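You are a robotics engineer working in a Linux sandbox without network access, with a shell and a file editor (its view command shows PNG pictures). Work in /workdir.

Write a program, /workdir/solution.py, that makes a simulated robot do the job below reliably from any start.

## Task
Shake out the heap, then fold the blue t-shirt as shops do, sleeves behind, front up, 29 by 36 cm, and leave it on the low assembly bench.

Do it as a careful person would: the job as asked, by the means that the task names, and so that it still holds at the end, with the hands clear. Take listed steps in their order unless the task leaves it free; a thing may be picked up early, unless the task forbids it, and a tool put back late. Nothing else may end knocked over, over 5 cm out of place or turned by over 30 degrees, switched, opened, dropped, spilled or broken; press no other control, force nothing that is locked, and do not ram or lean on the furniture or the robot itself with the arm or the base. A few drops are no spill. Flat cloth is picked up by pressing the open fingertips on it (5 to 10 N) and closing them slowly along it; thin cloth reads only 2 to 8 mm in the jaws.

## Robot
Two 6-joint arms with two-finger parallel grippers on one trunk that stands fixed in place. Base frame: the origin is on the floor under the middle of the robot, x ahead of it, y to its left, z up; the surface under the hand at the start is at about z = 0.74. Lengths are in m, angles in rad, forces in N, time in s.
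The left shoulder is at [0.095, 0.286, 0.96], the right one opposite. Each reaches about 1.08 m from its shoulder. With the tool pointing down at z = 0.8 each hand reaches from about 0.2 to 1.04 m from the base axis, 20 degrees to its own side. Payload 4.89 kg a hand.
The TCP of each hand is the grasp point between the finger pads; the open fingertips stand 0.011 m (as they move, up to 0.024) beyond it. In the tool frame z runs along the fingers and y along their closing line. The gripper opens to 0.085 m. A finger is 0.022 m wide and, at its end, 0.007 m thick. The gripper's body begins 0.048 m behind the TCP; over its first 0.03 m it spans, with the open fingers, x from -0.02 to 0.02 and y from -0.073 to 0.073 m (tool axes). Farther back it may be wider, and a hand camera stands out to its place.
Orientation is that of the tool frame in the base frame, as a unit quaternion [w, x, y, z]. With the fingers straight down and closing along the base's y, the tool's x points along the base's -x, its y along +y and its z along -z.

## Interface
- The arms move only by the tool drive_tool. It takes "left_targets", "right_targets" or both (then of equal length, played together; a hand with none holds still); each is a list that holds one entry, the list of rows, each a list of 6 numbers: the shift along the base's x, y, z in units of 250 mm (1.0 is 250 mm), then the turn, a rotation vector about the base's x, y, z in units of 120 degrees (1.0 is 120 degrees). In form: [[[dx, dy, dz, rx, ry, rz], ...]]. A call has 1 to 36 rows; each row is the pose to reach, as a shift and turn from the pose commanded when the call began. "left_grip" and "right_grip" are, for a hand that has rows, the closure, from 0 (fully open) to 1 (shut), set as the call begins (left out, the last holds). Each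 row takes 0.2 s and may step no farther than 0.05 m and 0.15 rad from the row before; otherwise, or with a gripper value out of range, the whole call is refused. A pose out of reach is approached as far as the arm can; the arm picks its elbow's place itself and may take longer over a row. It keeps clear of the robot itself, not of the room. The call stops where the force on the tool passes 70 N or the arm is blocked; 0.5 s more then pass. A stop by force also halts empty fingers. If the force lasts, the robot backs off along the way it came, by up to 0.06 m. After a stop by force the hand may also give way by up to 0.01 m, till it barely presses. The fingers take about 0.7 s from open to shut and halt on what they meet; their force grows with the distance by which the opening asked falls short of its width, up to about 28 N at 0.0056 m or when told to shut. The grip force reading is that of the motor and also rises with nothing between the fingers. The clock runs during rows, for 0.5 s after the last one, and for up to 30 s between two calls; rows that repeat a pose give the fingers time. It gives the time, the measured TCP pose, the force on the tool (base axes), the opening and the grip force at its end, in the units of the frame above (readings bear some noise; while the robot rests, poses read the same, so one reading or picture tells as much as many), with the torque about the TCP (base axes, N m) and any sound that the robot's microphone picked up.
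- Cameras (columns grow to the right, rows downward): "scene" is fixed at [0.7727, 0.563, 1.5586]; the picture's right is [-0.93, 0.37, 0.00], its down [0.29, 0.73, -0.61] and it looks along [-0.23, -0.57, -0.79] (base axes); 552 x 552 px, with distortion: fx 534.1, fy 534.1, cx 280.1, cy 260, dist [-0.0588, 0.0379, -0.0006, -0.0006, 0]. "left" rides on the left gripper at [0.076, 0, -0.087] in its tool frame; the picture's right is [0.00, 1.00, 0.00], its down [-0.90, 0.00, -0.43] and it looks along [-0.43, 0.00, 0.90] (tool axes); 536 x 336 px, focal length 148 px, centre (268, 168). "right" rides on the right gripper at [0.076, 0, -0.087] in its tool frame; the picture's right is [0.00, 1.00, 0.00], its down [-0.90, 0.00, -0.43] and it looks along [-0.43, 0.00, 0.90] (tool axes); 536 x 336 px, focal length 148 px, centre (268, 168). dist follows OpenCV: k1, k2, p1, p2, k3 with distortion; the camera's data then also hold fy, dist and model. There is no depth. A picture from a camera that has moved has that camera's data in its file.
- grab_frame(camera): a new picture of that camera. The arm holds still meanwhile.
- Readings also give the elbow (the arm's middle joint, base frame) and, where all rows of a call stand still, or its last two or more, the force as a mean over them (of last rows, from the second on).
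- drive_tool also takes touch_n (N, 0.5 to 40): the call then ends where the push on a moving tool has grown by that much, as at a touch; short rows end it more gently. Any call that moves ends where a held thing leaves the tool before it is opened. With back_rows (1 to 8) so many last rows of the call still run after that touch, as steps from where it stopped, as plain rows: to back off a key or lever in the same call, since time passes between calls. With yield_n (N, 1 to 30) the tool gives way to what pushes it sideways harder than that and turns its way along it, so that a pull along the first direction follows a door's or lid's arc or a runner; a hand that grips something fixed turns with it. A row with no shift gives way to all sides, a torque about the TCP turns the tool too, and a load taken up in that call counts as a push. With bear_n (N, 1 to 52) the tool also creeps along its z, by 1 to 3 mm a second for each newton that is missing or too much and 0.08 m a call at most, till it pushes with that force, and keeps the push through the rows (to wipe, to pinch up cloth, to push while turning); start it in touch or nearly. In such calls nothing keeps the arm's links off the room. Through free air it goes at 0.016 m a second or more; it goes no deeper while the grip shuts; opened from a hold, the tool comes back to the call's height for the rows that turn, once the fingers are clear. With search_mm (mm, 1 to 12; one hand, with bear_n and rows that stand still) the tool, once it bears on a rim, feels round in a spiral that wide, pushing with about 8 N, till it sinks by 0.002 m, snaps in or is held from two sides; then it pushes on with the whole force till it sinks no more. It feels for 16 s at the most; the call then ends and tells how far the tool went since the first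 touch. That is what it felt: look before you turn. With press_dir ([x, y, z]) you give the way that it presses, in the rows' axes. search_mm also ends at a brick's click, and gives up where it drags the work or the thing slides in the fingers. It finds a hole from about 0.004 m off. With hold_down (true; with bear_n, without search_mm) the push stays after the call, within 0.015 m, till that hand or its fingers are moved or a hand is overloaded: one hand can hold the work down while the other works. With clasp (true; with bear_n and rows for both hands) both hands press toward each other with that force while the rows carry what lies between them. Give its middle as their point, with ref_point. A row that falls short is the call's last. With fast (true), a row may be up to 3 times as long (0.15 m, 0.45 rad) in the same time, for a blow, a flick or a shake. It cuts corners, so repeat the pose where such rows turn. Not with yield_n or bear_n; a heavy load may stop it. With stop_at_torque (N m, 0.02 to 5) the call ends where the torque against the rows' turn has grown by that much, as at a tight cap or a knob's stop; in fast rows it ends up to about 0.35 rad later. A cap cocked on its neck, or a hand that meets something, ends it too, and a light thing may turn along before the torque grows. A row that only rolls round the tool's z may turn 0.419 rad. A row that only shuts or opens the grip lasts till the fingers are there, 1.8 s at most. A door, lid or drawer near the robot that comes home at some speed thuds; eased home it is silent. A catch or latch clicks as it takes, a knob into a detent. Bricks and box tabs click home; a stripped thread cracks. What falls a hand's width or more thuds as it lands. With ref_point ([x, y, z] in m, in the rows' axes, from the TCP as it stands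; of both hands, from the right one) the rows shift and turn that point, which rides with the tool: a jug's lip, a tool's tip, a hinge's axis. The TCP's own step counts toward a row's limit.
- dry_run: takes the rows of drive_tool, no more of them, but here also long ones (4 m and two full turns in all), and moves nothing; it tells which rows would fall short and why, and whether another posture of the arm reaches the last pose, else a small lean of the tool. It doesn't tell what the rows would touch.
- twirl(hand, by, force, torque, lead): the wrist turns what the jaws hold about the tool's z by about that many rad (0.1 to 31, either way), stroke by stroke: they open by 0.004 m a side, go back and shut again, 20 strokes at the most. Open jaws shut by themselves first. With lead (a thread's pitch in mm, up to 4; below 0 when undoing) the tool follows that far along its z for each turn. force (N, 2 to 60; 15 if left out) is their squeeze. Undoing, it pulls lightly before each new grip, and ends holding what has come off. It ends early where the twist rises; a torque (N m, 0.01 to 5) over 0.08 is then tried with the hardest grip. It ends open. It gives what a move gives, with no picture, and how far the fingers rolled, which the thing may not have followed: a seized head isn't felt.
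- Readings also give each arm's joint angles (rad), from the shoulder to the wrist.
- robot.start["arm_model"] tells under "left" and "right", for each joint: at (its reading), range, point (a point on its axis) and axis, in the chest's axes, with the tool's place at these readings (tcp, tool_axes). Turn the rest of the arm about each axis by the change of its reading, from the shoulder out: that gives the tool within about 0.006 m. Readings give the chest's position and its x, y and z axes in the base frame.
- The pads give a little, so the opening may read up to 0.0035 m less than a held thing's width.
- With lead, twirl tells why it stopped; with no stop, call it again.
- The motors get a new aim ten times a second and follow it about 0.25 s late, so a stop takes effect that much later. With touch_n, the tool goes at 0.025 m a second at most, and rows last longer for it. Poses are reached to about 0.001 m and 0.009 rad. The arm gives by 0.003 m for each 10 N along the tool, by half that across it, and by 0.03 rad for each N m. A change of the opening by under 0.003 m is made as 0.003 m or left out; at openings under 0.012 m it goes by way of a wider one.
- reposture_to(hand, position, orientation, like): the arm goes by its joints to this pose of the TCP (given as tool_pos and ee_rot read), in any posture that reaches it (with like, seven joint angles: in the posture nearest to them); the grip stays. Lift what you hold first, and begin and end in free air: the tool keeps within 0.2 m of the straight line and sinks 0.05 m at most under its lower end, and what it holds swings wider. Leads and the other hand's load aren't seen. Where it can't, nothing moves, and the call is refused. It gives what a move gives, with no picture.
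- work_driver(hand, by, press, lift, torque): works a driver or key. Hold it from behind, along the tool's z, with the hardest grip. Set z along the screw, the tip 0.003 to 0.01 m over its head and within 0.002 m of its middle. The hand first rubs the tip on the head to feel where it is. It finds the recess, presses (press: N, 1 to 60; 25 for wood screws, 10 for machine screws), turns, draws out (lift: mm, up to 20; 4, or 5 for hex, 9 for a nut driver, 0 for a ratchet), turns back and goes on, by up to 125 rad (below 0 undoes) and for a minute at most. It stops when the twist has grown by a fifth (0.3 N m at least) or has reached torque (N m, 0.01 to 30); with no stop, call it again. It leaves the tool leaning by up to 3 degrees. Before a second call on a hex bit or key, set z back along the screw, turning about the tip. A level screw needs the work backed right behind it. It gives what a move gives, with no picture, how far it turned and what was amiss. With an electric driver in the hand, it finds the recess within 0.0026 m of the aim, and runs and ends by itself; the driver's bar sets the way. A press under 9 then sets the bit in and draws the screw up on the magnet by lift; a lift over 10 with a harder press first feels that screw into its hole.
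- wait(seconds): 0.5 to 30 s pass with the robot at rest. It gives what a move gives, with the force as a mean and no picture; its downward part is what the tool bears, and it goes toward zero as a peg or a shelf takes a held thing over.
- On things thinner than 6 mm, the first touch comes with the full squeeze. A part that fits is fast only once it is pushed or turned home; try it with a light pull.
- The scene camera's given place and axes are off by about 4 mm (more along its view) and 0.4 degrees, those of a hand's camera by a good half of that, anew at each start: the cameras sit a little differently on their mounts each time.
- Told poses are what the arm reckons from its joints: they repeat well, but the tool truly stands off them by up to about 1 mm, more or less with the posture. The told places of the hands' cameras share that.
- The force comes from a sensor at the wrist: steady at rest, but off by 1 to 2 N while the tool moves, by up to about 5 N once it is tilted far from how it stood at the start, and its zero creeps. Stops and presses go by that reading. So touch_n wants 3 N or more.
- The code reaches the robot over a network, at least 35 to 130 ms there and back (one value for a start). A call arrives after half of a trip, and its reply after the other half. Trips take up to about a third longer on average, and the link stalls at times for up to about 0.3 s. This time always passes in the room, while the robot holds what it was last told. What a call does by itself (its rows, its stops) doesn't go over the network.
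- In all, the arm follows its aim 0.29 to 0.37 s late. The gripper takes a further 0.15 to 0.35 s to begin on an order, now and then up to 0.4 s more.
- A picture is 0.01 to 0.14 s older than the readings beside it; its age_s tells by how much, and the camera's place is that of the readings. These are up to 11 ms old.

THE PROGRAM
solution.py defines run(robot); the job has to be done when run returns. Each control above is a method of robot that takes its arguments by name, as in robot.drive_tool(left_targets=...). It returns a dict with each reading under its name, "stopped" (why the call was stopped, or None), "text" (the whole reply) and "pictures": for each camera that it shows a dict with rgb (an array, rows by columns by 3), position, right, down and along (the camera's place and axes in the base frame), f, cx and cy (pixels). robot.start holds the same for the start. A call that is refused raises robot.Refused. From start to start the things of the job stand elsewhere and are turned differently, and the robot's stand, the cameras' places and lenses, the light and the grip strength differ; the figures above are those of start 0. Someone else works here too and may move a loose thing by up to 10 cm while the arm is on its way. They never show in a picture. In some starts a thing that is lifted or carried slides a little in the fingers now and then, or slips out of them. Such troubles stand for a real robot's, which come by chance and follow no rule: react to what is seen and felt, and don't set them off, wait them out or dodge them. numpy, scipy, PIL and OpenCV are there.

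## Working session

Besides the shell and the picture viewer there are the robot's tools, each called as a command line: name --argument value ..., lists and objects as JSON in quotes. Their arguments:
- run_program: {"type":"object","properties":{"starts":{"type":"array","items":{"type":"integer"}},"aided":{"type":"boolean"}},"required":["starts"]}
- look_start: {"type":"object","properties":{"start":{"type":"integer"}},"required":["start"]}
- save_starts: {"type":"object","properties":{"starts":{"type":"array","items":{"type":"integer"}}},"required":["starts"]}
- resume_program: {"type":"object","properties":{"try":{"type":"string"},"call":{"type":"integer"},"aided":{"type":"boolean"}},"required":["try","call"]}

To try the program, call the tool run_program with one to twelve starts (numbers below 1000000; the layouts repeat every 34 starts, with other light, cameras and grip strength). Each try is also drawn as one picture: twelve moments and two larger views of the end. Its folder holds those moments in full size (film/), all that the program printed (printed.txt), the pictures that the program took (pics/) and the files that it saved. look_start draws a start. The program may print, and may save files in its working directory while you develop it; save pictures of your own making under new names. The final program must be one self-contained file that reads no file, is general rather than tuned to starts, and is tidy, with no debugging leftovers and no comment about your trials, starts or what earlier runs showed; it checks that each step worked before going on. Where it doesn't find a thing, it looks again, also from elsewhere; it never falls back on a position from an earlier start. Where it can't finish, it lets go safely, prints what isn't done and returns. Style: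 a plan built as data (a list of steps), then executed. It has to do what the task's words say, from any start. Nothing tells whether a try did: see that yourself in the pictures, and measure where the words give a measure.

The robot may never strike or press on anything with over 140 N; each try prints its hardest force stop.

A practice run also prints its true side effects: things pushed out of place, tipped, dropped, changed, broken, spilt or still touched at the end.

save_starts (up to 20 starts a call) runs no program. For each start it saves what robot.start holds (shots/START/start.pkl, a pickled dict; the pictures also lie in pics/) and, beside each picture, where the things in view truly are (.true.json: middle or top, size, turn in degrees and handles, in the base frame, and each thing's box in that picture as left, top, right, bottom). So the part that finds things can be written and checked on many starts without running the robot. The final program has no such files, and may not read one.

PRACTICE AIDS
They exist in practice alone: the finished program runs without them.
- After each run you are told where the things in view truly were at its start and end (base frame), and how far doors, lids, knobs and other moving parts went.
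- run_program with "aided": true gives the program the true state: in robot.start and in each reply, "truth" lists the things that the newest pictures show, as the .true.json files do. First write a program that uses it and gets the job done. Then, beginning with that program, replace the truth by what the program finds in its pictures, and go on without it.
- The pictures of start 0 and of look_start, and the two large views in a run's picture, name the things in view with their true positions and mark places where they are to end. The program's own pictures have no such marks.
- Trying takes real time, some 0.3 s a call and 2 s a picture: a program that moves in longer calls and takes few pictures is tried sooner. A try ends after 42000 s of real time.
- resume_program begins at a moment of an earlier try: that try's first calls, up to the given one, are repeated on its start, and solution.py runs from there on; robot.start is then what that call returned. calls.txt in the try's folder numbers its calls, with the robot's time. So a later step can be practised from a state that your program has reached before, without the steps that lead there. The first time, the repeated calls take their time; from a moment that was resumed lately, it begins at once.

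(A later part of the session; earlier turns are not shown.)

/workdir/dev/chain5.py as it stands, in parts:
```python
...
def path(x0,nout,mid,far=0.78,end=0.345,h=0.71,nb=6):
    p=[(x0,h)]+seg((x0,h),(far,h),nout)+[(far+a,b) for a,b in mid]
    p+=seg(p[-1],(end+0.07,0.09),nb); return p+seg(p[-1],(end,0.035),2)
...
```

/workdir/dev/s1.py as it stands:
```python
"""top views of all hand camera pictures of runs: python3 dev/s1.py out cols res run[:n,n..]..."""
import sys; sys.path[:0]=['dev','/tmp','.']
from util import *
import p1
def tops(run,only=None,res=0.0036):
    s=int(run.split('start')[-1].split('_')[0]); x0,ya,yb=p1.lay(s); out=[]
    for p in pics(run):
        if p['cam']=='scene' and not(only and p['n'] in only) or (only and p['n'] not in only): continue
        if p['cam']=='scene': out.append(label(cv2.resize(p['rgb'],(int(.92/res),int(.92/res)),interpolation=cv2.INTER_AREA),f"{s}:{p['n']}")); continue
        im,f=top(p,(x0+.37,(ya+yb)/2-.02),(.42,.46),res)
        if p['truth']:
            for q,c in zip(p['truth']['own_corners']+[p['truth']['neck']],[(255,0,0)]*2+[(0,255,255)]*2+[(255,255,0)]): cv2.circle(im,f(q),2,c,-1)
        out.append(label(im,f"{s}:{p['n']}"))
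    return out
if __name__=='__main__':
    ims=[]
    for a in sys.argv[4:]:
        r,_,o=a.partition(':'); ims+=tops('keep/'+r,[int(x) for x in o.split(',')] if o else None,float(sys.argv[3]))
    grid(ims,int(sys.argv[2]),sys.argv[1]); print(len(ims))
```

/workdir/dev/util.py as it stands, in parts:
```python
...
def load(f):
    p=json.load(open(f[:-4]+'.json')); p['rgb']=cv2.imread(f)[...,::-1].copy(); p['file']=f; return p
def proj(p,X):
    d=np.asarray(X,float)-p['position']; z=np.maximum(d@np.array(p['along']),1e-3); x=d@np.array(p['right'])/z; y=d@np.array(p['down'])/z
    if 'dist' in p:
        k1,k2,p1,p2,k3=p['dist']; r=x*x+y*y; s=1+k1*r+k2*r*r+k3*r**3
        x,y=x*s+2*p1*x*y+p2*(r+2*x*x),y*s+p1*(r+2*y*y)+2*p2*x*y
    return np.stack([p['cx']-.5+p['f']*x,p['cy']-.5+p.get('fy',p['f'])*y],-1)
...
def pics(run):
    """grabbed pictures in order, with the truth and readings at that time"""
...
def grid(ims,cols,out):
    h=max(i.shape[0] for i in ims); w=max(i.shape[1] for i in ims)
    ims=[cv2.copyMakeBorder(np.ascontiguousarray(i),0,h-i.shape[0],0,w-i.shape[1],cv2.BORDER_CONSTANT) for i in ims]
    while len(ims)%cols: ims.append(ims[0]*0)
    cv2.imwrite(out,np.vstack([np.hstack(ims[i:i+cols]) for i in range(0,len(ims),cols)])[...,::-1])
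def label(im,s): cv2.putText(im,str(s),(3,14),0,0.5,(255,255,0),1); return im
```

View /workdir/v/a.png

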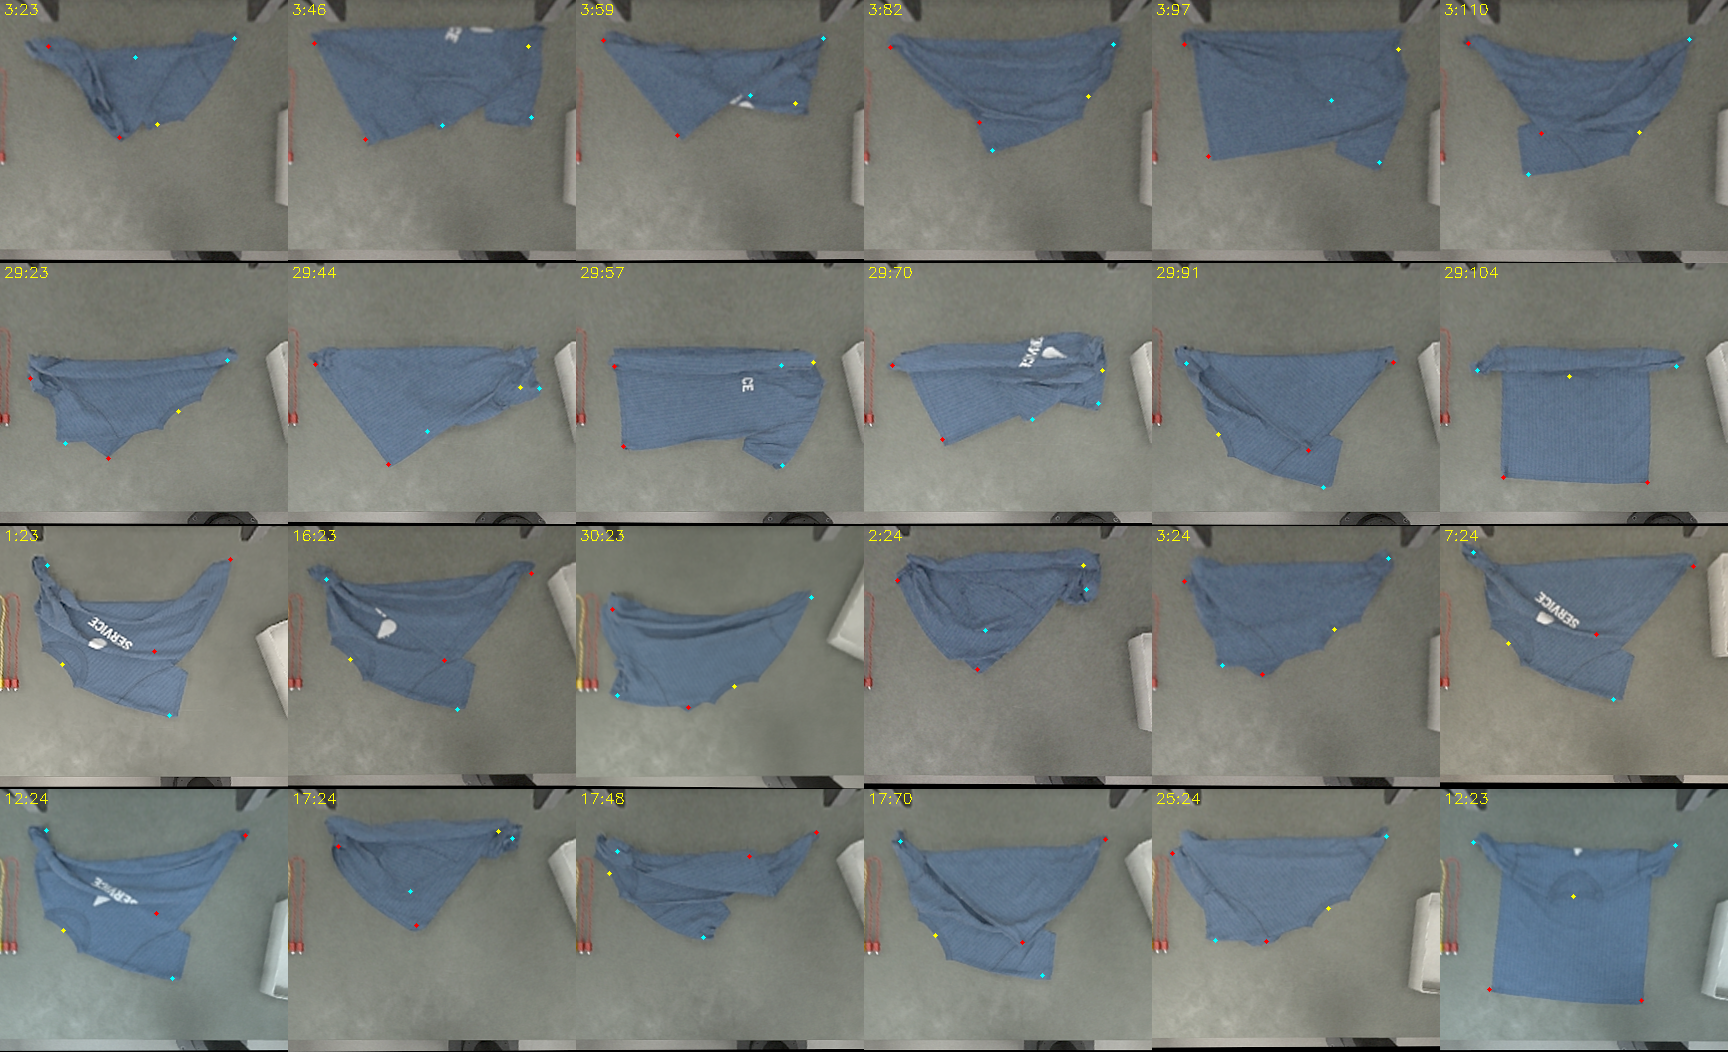

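```bash
cd /workdir; which gcc g++ cc clang tcc rustc go; python3 -c "
import importlib
for m in ('numba','mujoco','torch','jax','cython','cffi','taichi','llvmlite'):
    print(m, importlib.util.find_spec(m) is not None)"; nproc; free -g | head -2; python3 - <<'E'
import json
T=json.load(open('shots/0/pics/000_left.true.json'))
for t in T['things']:
    if 'shirt' in t['name'] or 'bench' in t['name']: print(t)
print({k:v for k,v in T.items() if k!='things'})
E
for r in 012_start12 012_start1 012_start16 012_start30; do echo == $r; grep -E "STEP|pic left" keep/$r/log.txt | cut -c1-200; done
```

```text
2
               total        used        free      shared  buff/cache   available
Mem:               3           0           3           0           0           3
{'name': 'low assembly bench', 'top': [0.635, 0.28, 0.74], 'size': [1.26, 0.8], 'yaw': -90.0}
{'name': 'blue work t-shirt', 'centre': [0.496, 0.188, 0.785], 'corners': [[0.377, 0.288, 0.772], [0.406, 0.069, 0.75], [0.622, 0.15, 0.791], [0.584, 0.269, 0.837]], 'top_z': 0.875, 'own_corners': [[0.396, 0.233, 0.742], [0.431, 0.213, 0.742], [0.399, 0.085, 0.755], [0.41, 0.143, 0.742]], 'lies_open': 0.13, 'neck': [0.563, 0.169, 0.807], 'box': [59, 18, 204, 171]}
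{'time_s': 0.0}
== 012_start12
2 pic left survey (0.13, [[0.363, 0.297, 0.746], [0.501, 0.321, 0.742], [0.39, 0.175, 0.741], [0.414, 0.361, 0.741]], [0.622, 0.269, 0.745])
   # STEP shake out the heap [0.232 0.058 0.824] area 0.044 print None
23 pic left survey (0.72, [[0.347, 0.236, 0.742], [0.382, 0.722, 0.747], [0.853, 0.775, 0.763], [0.843, 0.128, 0.741]], [0.682, 0.454, 0.746])
   # STEP spread the shoulders [0.232 0.058 0.82 ] area 0.251 print None
33 pic left survey (0.69, [[0.84, 0.163, 0.751], [0.831, 0.61, 0.746], [0.526, 0.648, 0.758], [0.587, 0.087, 0.741]], [0.396, 0.396, 0.742])
   # STEP fold the hem half behind [0.232 0.061 0.824] area 0.245 print [0.60465134 0.39041379]
45 pic left survey (0.44, [[0.389, 0.161, 0.742], [0.404, 0.589, 0.742], [0.512, 0.598, 0.744], [0.497, 0.144, 0.741]], [0.356, 0.379, 0.757])
   # STEP fold the right side behind [0.232 0.062 0.824] area 0.155 print [0.54466535 0.38422178]
53 pic left survey (0.36, [[0.375, 0.191, 0.742], [0.395, 0.467, 0.742], [0.503, 0.476, 0.744], [0.469, 0.204, 0.741]], [0.351, 0.247, 0.746])
   # STEP fold the left side behind [0.232 0.058 0.824] area 0.127 print [0.54505521 0.25797137]
61 pic left survey (0.29, [[0.374, 0.196, 0.742], [0.396, 0.34, 0.742], [0.481, 0.311, 0.741], [0.47, 0.209, 0.741]], [0.355, 0.276, 0.746])
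== 012_start1
2 pic left survey (0.13, [[0.413, 0.197, 0.746], [0.551, 0.221, 0.742], [0.44, 0.075, 0.741], [0.464, 0.261, 0.741]], [0.672, 0.169, 0.745])
   # STEP shake out the heap [ 0.284 -0.02   0.732] area 0.045 print None
23 pic left survey (0.5, [[0.967, 0.054, 0.751], [0.673, 0.298, 0.742], [0.949, 0.639, 0.766], [0.468, 0.249, 0.742]], [0.631, 0.593, 0.742])
25 pic left survey (0.5, [[0.967, 0.054, 0.751], [0.673, 0.298, 0.742], [0.949, 0.639, 0.766], [0.468, 0.249, 0.742]], [0.631, 0.593, 0.742])
   # STEP spread the sleeves [ 0.284 -0.015  0.732] area 0.173 print None
38 pic left survey (0.69, [[0.384, 0.154, 0.746], [0.448, 0.603, 0.742], [0.892, 0.657, 0.741], [0.901, 0.038, 0.749]], [0.708, 0.353, 0.746])
   # STEP spread the shoulders [ 0.284 -0.019  0.728] area 0.243 print None
50 pic left survey (0.73, [[0.889, 0.096, 0.757], [0.888, 0.537, 0.748], [0.544, 0.603, 0.75], [0.552, 0.076, 0.742]], [0.406, 0.359, 0.744])
52 pic left survey (0.73, [[0.889, 0.096, 0.757], [0.888, 0.537, 0.748], [0.544, 0.603, 0.75], [0.552, 0.076, 0.742]], [0.406, 0.359, 0.744])
   # STEP fold the hem half behind [ 0.284 -0.023  0.732] area 0.258 print [0.60906546 0.34175169]
64 pic left survey (0.4, [[0.494, 0.13, 0.741], [0.427, 0.408, 0.742], [0.664, 0.458, 0.745], [0.624, 0.147, 0.762]], [0.425, 0.313, 0.754])
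   # STEP fold the right side behind [ 0.284 -0.015  0.732] area 0.141 print [0.61488937 0.29905423]
72 pic left survey (0.34, [[0.468, 0.171, 0.742], [0.427, 0.303, 0.742], [0.666, 0.351, 0.745], [0.625, 0.062, 0.759]], [0.426, 0.195, 0.746])
   # STEP fold the left side behind [ 0.284 -0.019  0.732] area 0.121 print [0.62095413 0.18172477]
80 pic left survey (0.28, [[0.47, 0.189, 0.742], [0.442, 0.273, 0.742], [0.659, 0.278, 0.758], [0.625, 0.064, 0.76]], [0.435, 0.225, 0.755])
   # STEP fold the right side behind [ 0.284 -0.022  0.732] area 0.1 print [0.6258232  0.21732597]
88 pic left survey (0.29, [[0.469, 0.157, 0.751], [0.442, 0.256, 0.742], [0.66, 0.276, 0.757], [0.623, 0.054, 0.76]], [0.43, 0.193, 0.746])
== 012_start16
2 pic left survey (0.13, [[0.363, 0.297, 0.746], [0.501, 0.321, 0.742], [0.39, 0.175, 0.741], [0.414, 0.361, 0.741]], [0.622, 0.269, 0.745])
   # STEP shake out the heap [0.236 0.051 0.832] area 0.044 print None
23 pic left survey (0.54, [[0.872, 0.098, 0.756], [0.596, 0.374, 0.746], [0.853, 0.753, 0.785], [0.439, 0.334, 0.741]], [0.598, 0.676, 0.742])
25 pic left survey (0.54, [[0.872, 0.098, 0.756], [0.596, 0.374, 0.746], [0.853, 0.753, 0.785], [0.439, 0.334, 0.741]], [0.598, 0.676, 0.742])
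   # STEP spread the sleeves [0.236 0.054 0.828] area 0.187 print None
38 pic left survey (0.7, [[0.366, 0.23, 0.75], [0.401, 0.709, 0.744], [0.884, 0.741, 0.741], [0.839, 0.104, 0.748]], [0.69, 0.456, 0.746])
   # STEP spread the shoulders [0.236 0.058 0.832] area 0.248 print None
48 pic left survey (0.67, [[0.832, 0.165, 0.753], [0.833, 0.613, 0.745], [0.553, 0.658, 0.75], [0.529, 0.148, 0.761]], [0.396, 0.373, 0.742])
50 pic left survey (0.67, [[0.832, 0.165, 0.753], [0.833, 0.613, 0.745], [0.553, 0.658, 0.75], [0.529, 0.148, 0.761]], [0.396, 0.373, 0.742])
   # STEP fold the hem half behind [0.236 0.058 0.832] area 0.234 print [0.61011861 0.38679755]
62 pic left survey (0.39, [[0.456, 0.184, 0.742], [0.406, 0.523, 0.741], [0.521, 0.589, 0.742], [0.548, 0.19, 0.749]], [0.363, 0.377, 0.746])
   # STEP fold the right side behind [0.236 0.058 0.828] area 0.139 print [0.55353138 0.36152301]
70 pic left survey (0.36, [[0.418, 0.205, 0.742], [0.412, 0.432, 0.742], [0.53, 0.49, 0.742], [0.55, 0.155, 0.76]], [0.365, 0.278, 0.744])
   # STEP fold the right side behind [0.236 0.062 0.832] area 0.126 print [0.55918987 0.25724895]
78 pic left survey (0.36, [[0.4, 0.196, 0.743], [0.407, 0.411, 0.741], [0.523, 0.472, 0.742], [0.539, 0.149, 0.747]], [0.366, 0.258, 0.757])
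   # STEP fold the left side behind [0.236 0.058 0.832] area 0.126 print [0.55312295 0.2342459 ]
86 pic left survey (0.28, [[0.401, 0.219, 0.742], [0.404, 0.271, 0.748], [0.516, 0.246, 0.741], [0.54, 0.152, 0.749]], [0.366, 0.277, 0.758])
   # STEP shake out the heap [0.236 0.058 0.828] area 0.096 print [0.56237736 0.26507547]
== 012_start30
2 pic left survey (0.12, [[0.594, 0.277, 0.742], [0.559, 0.298, 0.742], [0.591, 0.425, 0.755], [0.58, 0.367, 0.742]], [0.426, 0.341, 0.807])
   # STEP shake out the heap [0.232 0.155 0.884] area 0.045 print None
23 pic left survey (0.47, [[0.759, 0.84, 0.742], [0.445, 0.596, 0.742], [0.795, 0.204, 0.741], [0.482, 0.823, 0.741]], [0.511, 0.449, 0.742])
   # STEP spread the sleeves [0.232 0.167 0.884] area 0.164 print None
36 pic left survey (0.67, [[0.311, 0.748, 0.742], [0.313, 0.294, 0.743], [0.752, 0.224, 0.76], [0.765, 0.825, 0.759]], [0.601, 0.53, 0.746])
   # STEP spread the shoulders [0.232 0.164 0.884] area 0.24 print None
48 pic left survey (0.43, [[0.733, 0.703, 0.759], [0.762, 0.277, 0.775], [0.698, 0.259, 0.742], [0.65, 0.694, 0.747]], [0.457, 0.468, 0.742])
   # STEP fold the hem half behind [0.232 0.16  0.884] area 0.158 print None
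60 pic left survey (0.45, [[0.645, 0.74, 0.745], [0.674, 0.318, 0.753], [0.442, 0.248, 0.751], [0.48, 0.696, 0.764]], [0.503, 0.449, 0.755])
   # STEP fold the right side behind [0.232 0.163 0.884] area 0.158 print [0.43435015 0.51551335]
68 pic left survey (0.34, [[0.633, 0.605, 0.745], [0.637, 0.311, 0.742], [0.452, 0.355, 0.748], [0.467, 0.559, 0.764]], [0.493, 0.318, 0.782])
   # STEP shake out the heap [0.232 0.163 0.884] area 0.122 print Nonewhich: no gcc in (/usr/local/sbin:/usr/local/bin:/usr/sbin:/usr/bin:/sbin:/bin)
which: no g++ in (/usr/local/sbin:/usr/local/bin:/usr/sbin:/usr/bin:/sbin:/bin)
which: no cc in (/usr/local/sbin:/usr/local/bin:/usr/sbin:/usr/bin:/sbin:/bin)
which: no clang in (/usr/local/sbin:/usr/local/bin:/usr/sbin:/usr/bin:/sbin:/bin)
which: no tcc in (/usr/local/sbin:/usr/local/bin:/usr/sbin:/usr/bin:/sbin:/bin)
which: no rustc in (/usr/local/sbin:/usr/local/bin:/usr/sbin:/usr/bin:/sbin:/bin)
which: no go in (/usr/local/sbin:/usr/local/bin:/usr/sbin:/usr/bin:/sbin:/bin)
Traceback (most recent call last):
  File "<string>", line 4, in <module>
    print(m, importlib.util.find_spec(m) is not None)
             ^^^^^^^^^^^^^^
AttributeError: module 'importlib' has no attribute 'util'
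```

```bash
cd /workdir; python3 dev/s1.py v/a.png 6 0.0032 012_start12:33,47,57,67 012_start29:116 012_start30:36,48,60  012_start1:38,50,64,74,84 012_start16:36,48,62,72,82; ls keep/012_start12/pics keep/012_start1/pics keep/012_start16/pics keep/012_start30/pics
```

```text
10
keep/012_start1/pics:
000_left.json
000_left.png
000_right.json
000_right.png
000_scene.json
000_scene.png
002_left.json
002_left.png
013_right.json
013_right.png
023_scene.json
023_scene.png
029_left.json
029_left.png
031_left.json
031_left.png
042_scene.json
042_scene.png
048_left.json
048_left.png
058_scene.json
058_scene.png
064_left.json
064_left.png
066_left.json
066_left.png
075_scene.json
075_scene.png
081_left.json
081_left.png
091_left.json
091_left.png
101_left.json
101_left.png
111_left.json
111_left.png

keep/012_start12/pics:
000_left.json
000_left.png
000_right.json
000_right.png
000_scene.json
000_scene.png
002_left.json
002_left.png
013_right.json
013_right.png
023_scene.json
023_scene.png
029_left.json
029_left.png
036_scene.json
036_scene.png
042_left.json
042_left.png
052_scene.json
052_scene.png
059_left.json
059_left.png
069_left.json
069_left.png
080_left.json
080_left.png

keep/012_start16/pics:
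000_left.json
000_left.png
000_right.json
000_right.png
000_scene.json
000_scene.png
002_left.json
002_left.png
014_right.json
014_right.png
024_scene.json
024_scene.png
030_left.json
030_left.png
033_left.json
033_left.png
043_scene.json
043_scene.png
049_left.json
049_left.png
056_scene.json
056_scene.png
062_left.json
062_left.png
065_left.json
065_left.png
073_scene.json
073_scene.png
079_left.json
079_left.png
089_left.json
089_left.png
099_left.json
099_left.png
109_left.json
109_left.png

keep/012_start30/pics:
000_left.json
000_left.png
000_right.json
000_right.png
000_scene.json
000_scene.png
002_left.json
002_left.png
013_right.json
013_right.png
024_scene.json
024_scene.png
030_left.json
030_left.png
041_scene.json
041_scene.png
047_left.json
047_left.png
056_scene.json
056_scene.png
062_left.json
062_left.png
071_scene.json
071_scene.png
077_left.json
077_left.png
087_left.json
087_left.png
```

```bash
cd /workdir; python3 dev/s1.py v/a.png 6 0.0029 012_start12:23,33,45,53,61 012_start29:116 012_start1:38,50,64,72,80,88 012_start16:38,48,62,70,78,86 012_start30:36,48,60,68; python3 -c "
import importlib.util as u
for m in ('numba','mujoco','torch','jax','Cython','cffi','taichi','llvmlite','matplotlib','skimage','sklearn'):
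    print(m, u.find_spec(m) is not None)"
```

```text
22
numba False
mujoco True
torch False
jax False
Cython False
cffi False
taichi False
llvmlite False
matplotlib False
skimage False
sklearn False
```

View /workdir/v/a.png

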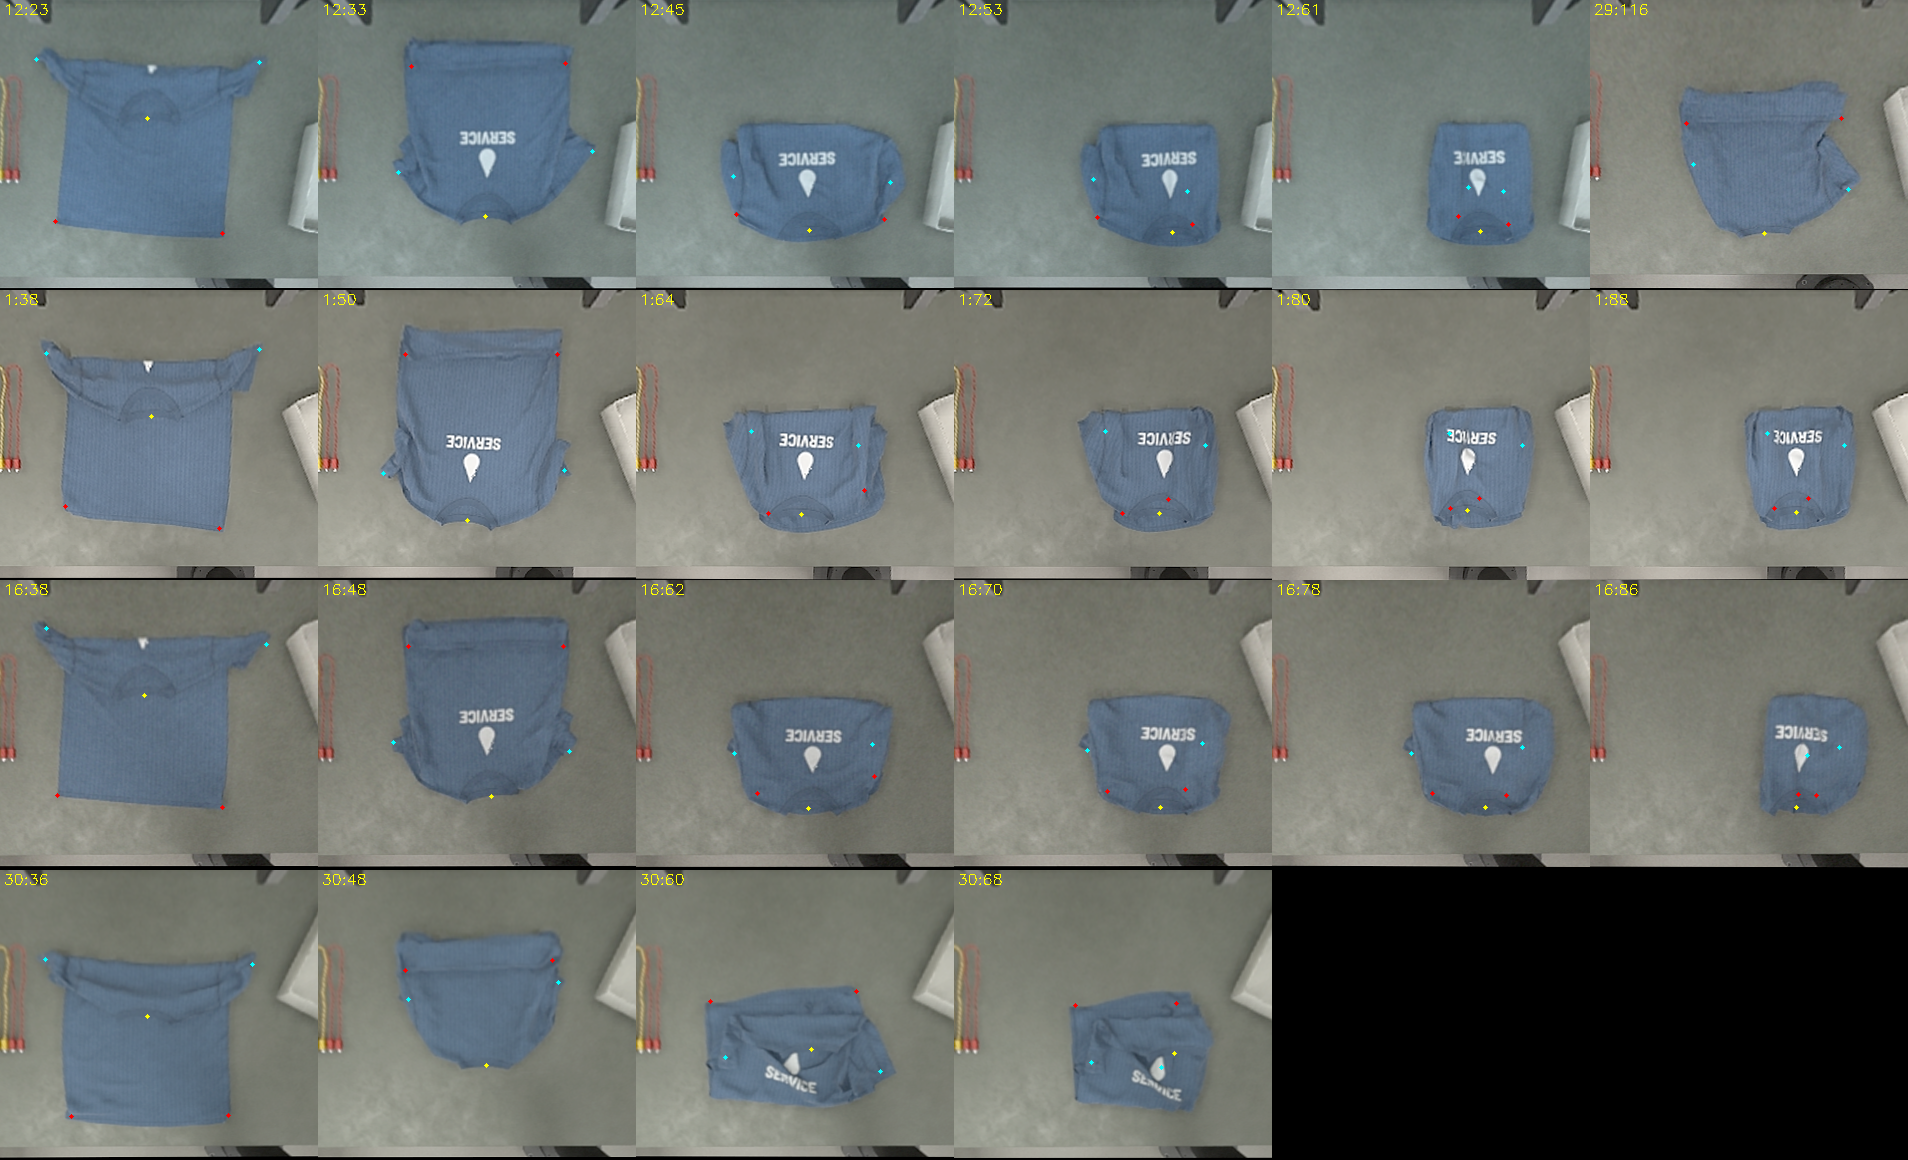

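```bash
cd /workdir; python3 -c "import mujoco; print(mujoco.__version__)"; for r in 012_start12 012_start1 012_start16 012_start30 012_start29; do echo == $r; grep -E "pic scene" keep/$r/log.txt | cut -c1-200; done; python3 - <<'E'
import sys; sys.path[:0]=['dev','/tmp','.']
from util import *
ims=[]
for r,ns in (('012_start12',(1,2)),('012_start1',(2,3)),('012_start16',(2,3)),('012_start30',(2,3))):
    P=[p for p in pics('keep/'+r) if p['cam']=='scene']
    for i in ns: ims.append(label(P[i]['rgb'][:480,40:520].copy(),f"{r}:{P[i]['n']}"))
grid(ims,4,'v/a.png')
E
```

```text
3.10.0
== 012_start12
18 pic scene  (0.1, [[0.295, 0.241, 0.813], [0.317, 0.702, 0.824], [0.291, 0.792, 1.308], [0.29, 0.09, 1.302]], [0.283, 0.454, 1.166])
28 pic scene  (0.12, [[0.304, 0.182, 1.433], [0.295, 0.614, 1.426], [0.298, 0.619, 0.9], [0.298, 0.168, 0.904]], [0.369, 0.396, 0.806])
40 pic scene  (0.14, [[0.402, 0.176, 0.811], [0.412, 0.588, 0.819], [0.302, 0.622, 1.273], [0.3, 0.167, 1.273]], [0.284, 0.387, 1.398])
== 012_start1
18 pic scene  (0.12, [[0.325, -0.037, 1.313], [0.365, 0.313, 1.042], [0.333, 0.731, 1.31], [0.341, 0.241, 0.852]], [0.38, 0.593, 0.984])
33 pic scene  (0.12, [[0.295, 0.157, 0.85], [0.287, 0.602, 0.907], [0.308, 0.675, 1.381], [0.288, 0.012, 1.375]], [0.284, 0.353, 1.196])
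45 pic scene  (0.12, [[0.295, 0.103, 1.443], [0.298, 0.524, 1.444], [0.303, 0.533, 0.925], [0.309, 0.094, 0.894]], [0.346, 0.356, 0.813])
59 pic scene  (0.12, [[0.487, 0.136, 0.822], [0.438, 0.408, 0.788], [0.352, 0.447, 1.204], [0.372, 0.151, 1.244]], [0.357, 0.32, 1.396])
== 012_start16
18 pic scene  (0.12, [[0.288, 0.083, 1.299], [0.295, 0.378, 1.039], [0.284, 0.793, 1.309], [0.321, 0.326, 0.853]], [0.351, 0.674, 0.988])
33 pic scene  (0.1, [[0.281, 0.242, 0.872], [0.307, 0.709, 0.911], [0.31, 0.754, 1.399], [0.281, 0.095, 1.364]], [0.281, 0.453, 1.213])
43 pic scene  (0.11, [[0.294, 0.181, 1.44], [0.291, 0.599, 1.434], [0.285, 0.596, 0.903], [0.278, 0.184, 0.915]], [0.336, 0.378, 0.807])
57 pic scene  (0.14, [[0.428, 0.191, 0.839], [0.416, 0.53, 0.822], [0.312, 0.609, 1.258], [0.329, 0.223, 1.251]], [0.29, 0.382, 1.373])
== 012_start30
18 pic scene  (0.12, [[0.304, 0.858, 1.279], [0.292, 0.589, 0.955], [0.303, 0.186, 1.307], [0.272, 0.819, 1.005]], [0.267, 0.455, 1.04])
31 pic scene  (0.13, [[0.312, 0.749, 0.857], [0.283, 0.295, 0.869], [0.276, 0.193, 1.376], [0.289, 0.866, 1.38]], [0.259, 0.529, 1.21])
43 pic scene  (0.1, [[0.357, 0.701, 1.431], [0.392, 0.282, 1.438], [0.379, 0.259, 0.921], [0.381, 0.702, 0.93]], [0.385, 0.472, 0.811])
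55 pic scene  (0.13, [[0.715, 0.71, 0.87], [0.772, 0.378, 0.864], [0.658, 0.313, 1.257], [0.653, 0.649, 1.286]], [0.625, 0.458, 1.347])
== 012_start29
18 pic scene  (0.12, [[0.283, 0.866, 1.203], [0.302, 0.615, 0.898], [0.288, 0.235, 1.244], [0.267, 0.757, 0.997]], [0.279, 0.39, 1.094])
39 pic scene  (0.14, [[0.25, 0.637, 0.94], [0.273, 0.898, 1.318], [0.327, 0.52, 0.953], [0.3, 0.14, 1.153]], [0.301, 0.213, 1.17])
52 pic scene  (0.1, [[0.281, 0.839, 1.379], [0.292, 0.805, 0.95], [0.291, 0.285, 0.901], [0.255, 0.295, 1.266]], [0.247, 0.215, 1.264])
65 pic scene  (0.17, [[0.285, 0.71, 0.993], [0.29, 0.882, 1.374], [0.279, 0.425, 1.073], [0.287, 0.238, 1.085]], [0.281, 0.206, 1.378])
86 pic scene  (0.15, [[0.27, 0.468, 1.005], [0.286, 0.133, 1.303], [0.317, 0.408, 0.834], [0.289, 0.9, 1.306]], [0.325, 0.757, 0.974])
99 pic scene  (0.13, [[0.29, 0.756, 0.881], [0.299, 0.3, 0.87], [0.291, 0.193, 1.366], [0.289, 0.836, 1.406]], [0.263, 0.548, 1.228])
111 pic scene  (0.12, [[0.335, 0.672, 1.451], [0.344, 0.255, 1.431], [0.361, 0.243, 0.911], [0.376, 0.704, 0.916]], [0.374, 0.469, 0.807])
```

View /workdir/v/a.png

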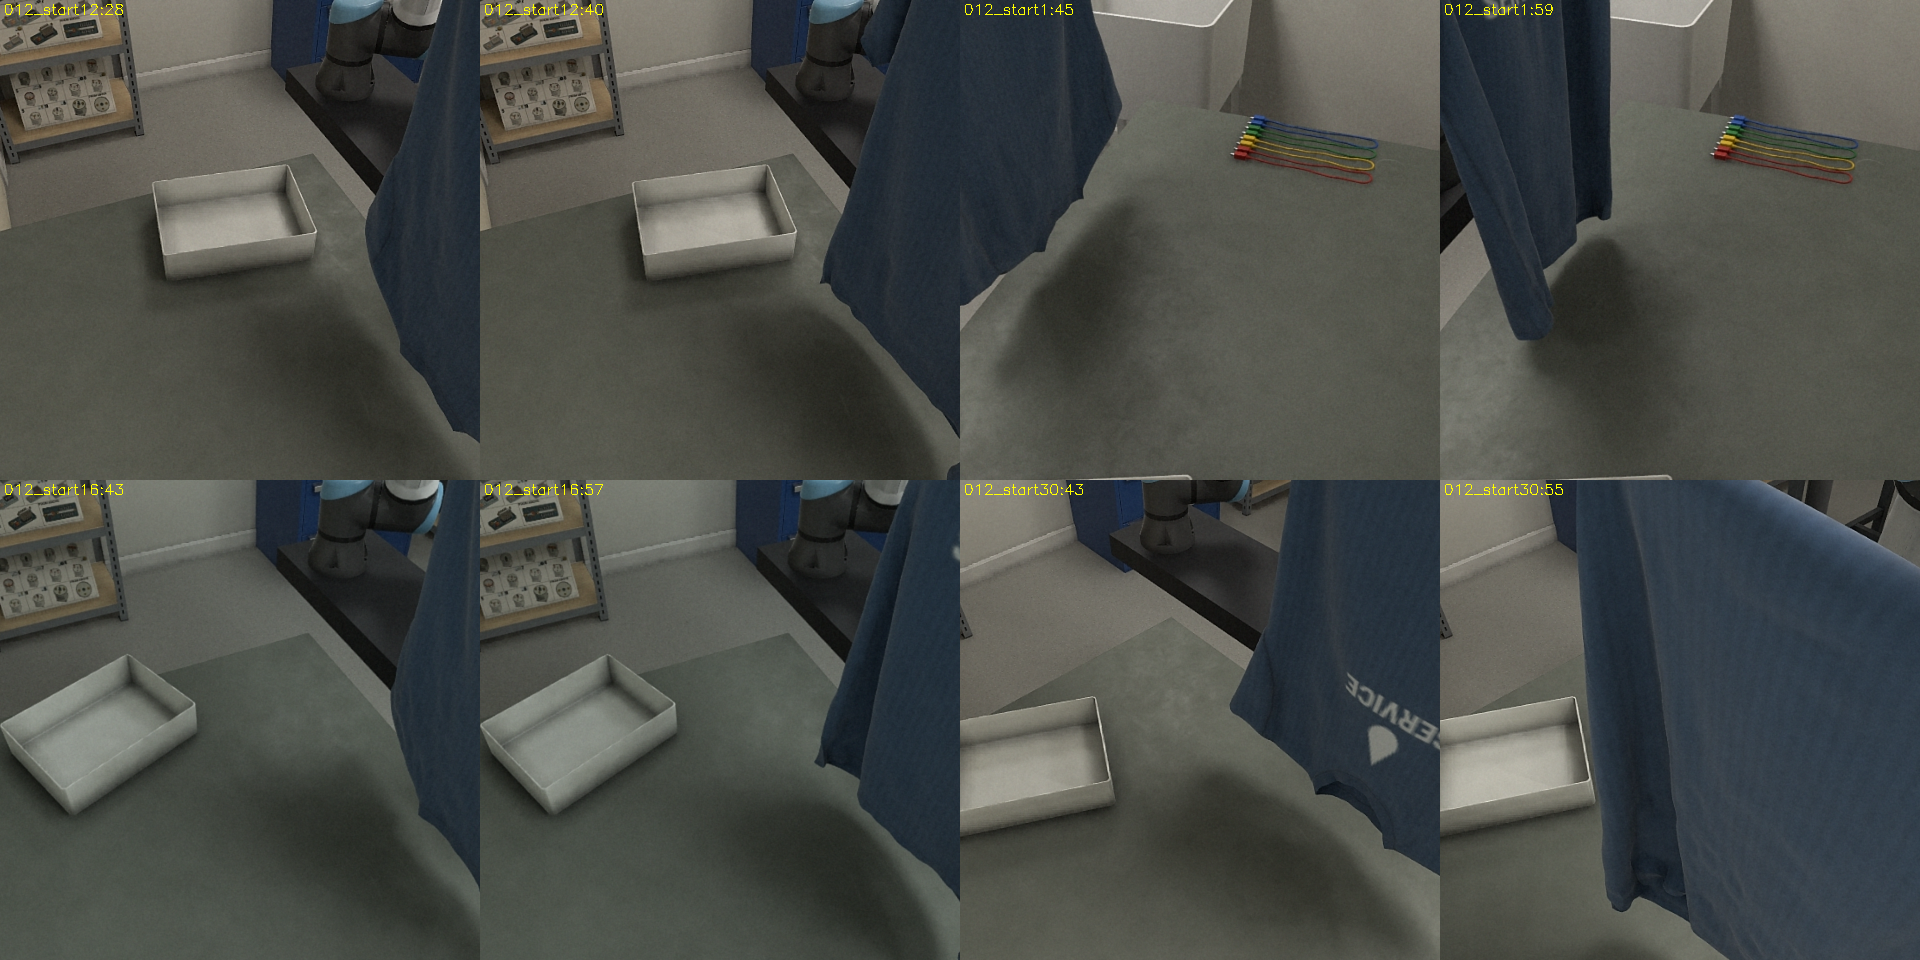

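```bash
cd /workdir; for r in keep/011_*; do echo == $r; grep -E "STEP|pic left" $r/log.txt | cut -c1-60 | tr '\n' ';' | sed 's/pic left survey//g; s/\[\[[^;]*;/;/g; s/# STEP//g; s/\[[^;]*;/;/g'; echo; done; sed -n '/def turn_over/,/^def /p' src_011/f_plan.py; sed -n '/^def lay_/,/^def shake_out/p' src_011/f_plan.py; python3 - <<'E'
import sys; sys.path[:0]=['dev','/tmp','.']
from util import *
ims=[]
for r,n in (('012_start12',28),('012_start1',45),('012_start16',43),('012_start30',43),('012_start29',111),('012_start12',40),('012_start1',59),('012_start16',57)):
    p=[p for p in pics('keep/'+r) if p['n']==n][0]; oc=np.array(p['truth']['own_corners']); x=oc[:,0].mean(); y=oc[:,1].mean()
    ys=y+.4-np.arange(0,.8,.002); zs=1.5-np.arange(0,.8,.002)
    Z,Y=np.meshgrid(zs,ys,indexing='ij'); m=proj(p,np.stack([Y*0+x,Y,Z],-1)).astype(np.float32)
    im=cv2.remap(p['rgb'],m[...,0],m[...,1],cv2.INTER_CUBIC); im=(255*(im/255)**.6).astype(np.uint8)
    for q,c in zip(list(oc)+[p['truth']['neck']],[(255,0,0)]*2+[(0,255,255)]*2+[(255,255,0)]): cv2.circle(im,(int((ys[0]-q[1])/.002),int((zs[0]-q[2])/.002)),3,c,-1)
    ims.append(label(im,f'{r}:{n}'))
grid(ims,4,'v/a.png')
E
```

```text
== keep/011_start12

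== keep/011_start17

== keep/011_start2

== keep/011_start25

== keep/011_start3

== keep/011_start7

def turn_over(view, lane, _):
    """With the back up, put the hem down along the right side and take its corners in the other hands."""
    spots = hem_spots(view)
    if not spots or view.shows_print:
        return None
    y = max(lane.right + 0.1, 0.03)
    places = {"left": np.array([lane.near + 0.07, y]), "right": np.array([lane.near + 0.46, y])}
    over = {"left": np.array([lane.near + 0.2, y + 0.5]), "right": np.array([lane.near + 0.28, y + 0.13])}
    return [(Worker.pinch, spots), (Worker.lift, over, 0.55),
            (Worker.carry, {hand: [(xy, 0.36, 0.4)] for hand, xy in over.items()}),
            (Worker.lift, {hand: xy + [0, 0.08] for hand, xy in places.items()}, 0.16),
            (Worker.carry, {hand: [(xy, 0.04, 0.25)] for hand, xy in places.items()}), (Worker.release,),
            (Worker.pinch_again, {"left": places["right"], "right": places["left"]}), *lay_flat(lane)]


def flatten(view, lane, _):
def lay_away(lane, length, drop):
    """Spread and shake the cloth, which hangs by drop, then lay it down with its lower end toward the robot."""
    middle = min((lane.right + lane.left) / 2, lane.right + LANE_MARGIN + length / 2)
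    end = min(lane.near + 0.66, reach_ahead(lane.right + LANE_MARGIN, LOW_REACH - 0.02))
    landing = max(end - drop + 0.06, lane.near + 0.1)
    path = [(landing, drop, 0.35), (end, drop + landing - end, 0.35), (end, 0.05, 0.3)]
    return [(Worker.spread, (max(landing - 0.15, 0.29), middle), drop + 0.11, length), (Worker.shake,),
            (Worker.lay, path), (Worker.release,)]


def lay_flat(lane):
    """Swing the shirt out by its hem, and draw the hem back to the near edge as the collar lands."""
    y = lane.right + 0.11
    far = min(reach_ahead(y, 0.9), 0.8)
    start = min(far - 0.12, 0.62)
    path = [(start, 0.71, 0.4), (start - 0.22, 0.7, 0.56), (far, 0.7, 0.74), (far + 0.02, 0.69, 0.74), (far + 0.04, 0.64, 0.74),
            (far + 0.06, 0.52, 0.74), (far + 0.03, 0.4, 0.74), (lane.near + 0.12, 0.09, 0.4),
            (lane.near + 0.04, 0.035, 0.2)]
    return [(Worker.spread, (start, y + 0.22), 0.73, HEM_WIDTH - 0.03), (Worker.lay, path, 0.6), (Worker.release,)]


def shake_out(view, lane, attempt):grep: keep/011_start12/log.txt: No such file or directory
grep: keep/011_start17/log.txt: No such file or directory
grep: keep/011_start2/log.txt: No such file or directory
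grep: keep/011_start25/log.txt: No such file or directory
grep: keep/011_start3/log.txt: No such file or directory
grep: keep/011_start7/log.txt: No such file or directory
```

View /workdir/v/a.png

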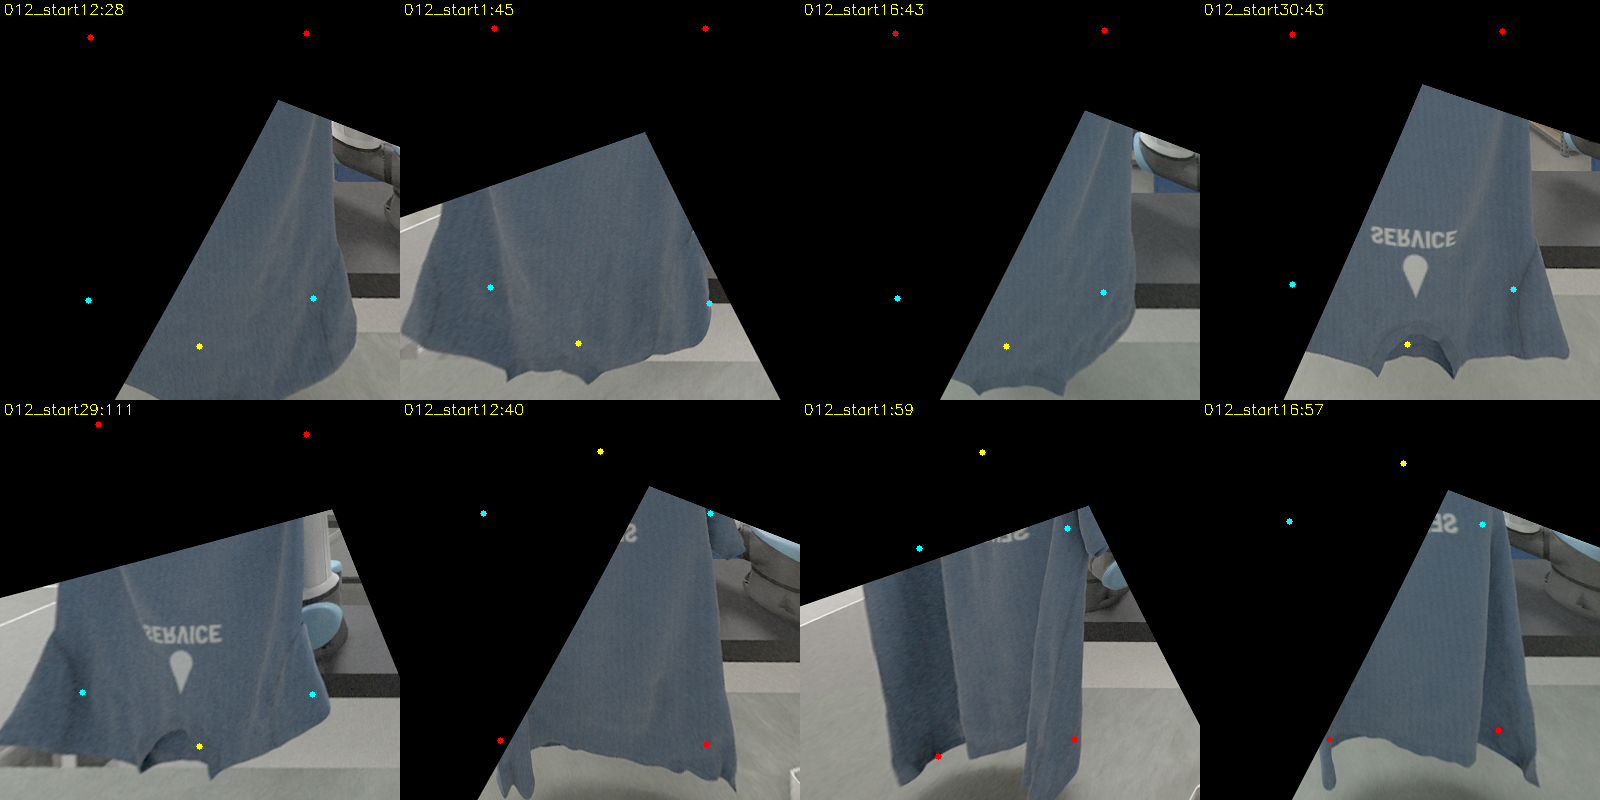

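```bash
cd /workdir; python3 - <<'E'
import sys; sys.path[:0]=['dev','/tmp','.']
from util import *
import s1
ims=[]
for s in (2,3,7,12,17,25):
    P=[p for p in pics(f'keep/011_start{s}') if p['cam']=='left' and p['truth']]
    print(s,[(p['n'],p['truth']['lies_open']) for p in P])
    ns=[p['n'] for i,p in enumerate(P) if p['truth']['lies_open']>0.62 and not(i and P[i-1]['n']==p['n']-2)]
    ims+=s1.tops(f'keep/011_start{s}',ns,0.003)
grid(ims,6,'v/a.png')
E
```

```text
2 [(2, 0.13), (24, 0.46), (26, 0.46), (39, 0.64), (41, 0.64), (50, 0.63), (52, 0.63), (74, 0.78), (76, 0.78), (86, 0.77), (98, 0.9), (108, 0.69), (118, 0.54), (120, 0.54)]
3 [(2, 0.12), (24, 0.48), (26, 0.48), (39, 0.79), (41, 0.79), (52, 0.43), (64, 0.81), (75, 0.49), (87, 0.67), (99, 0.85), (111, 0.7), (123, 0.48), (125, 0.48), (133, 0.35)]
7 [(2, 0.13), (24, 0.59), (26, 0.59), (35, 0.59), (37, 0.59), (50, 0.69), (61, 0.39), (73, 0.73)]
12 [(2, 0.13), (24, 0.54), (26, 0.54), (39, 0.69), (50, 0.45), (62, 0.81), (74, 0.86), (86, 0.66), (98, 0.51), (106, 0.33)]
17 [(2, 0.13), (24, 0.39), (26, 0.39), (48, 0.35), (70, 0.55), (83, 0.72), (94, 0.45), (106, 0.81), (117, 0.45)]
25 [(2, 0.12), (24, 0.48), (37, 0.75), (48, 0.37), (60, 0.77), (71, 0.4), (83, 0.75), (96, 0.87), (108, 0.81), (118, 0.87), (130, 0.67)]
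```

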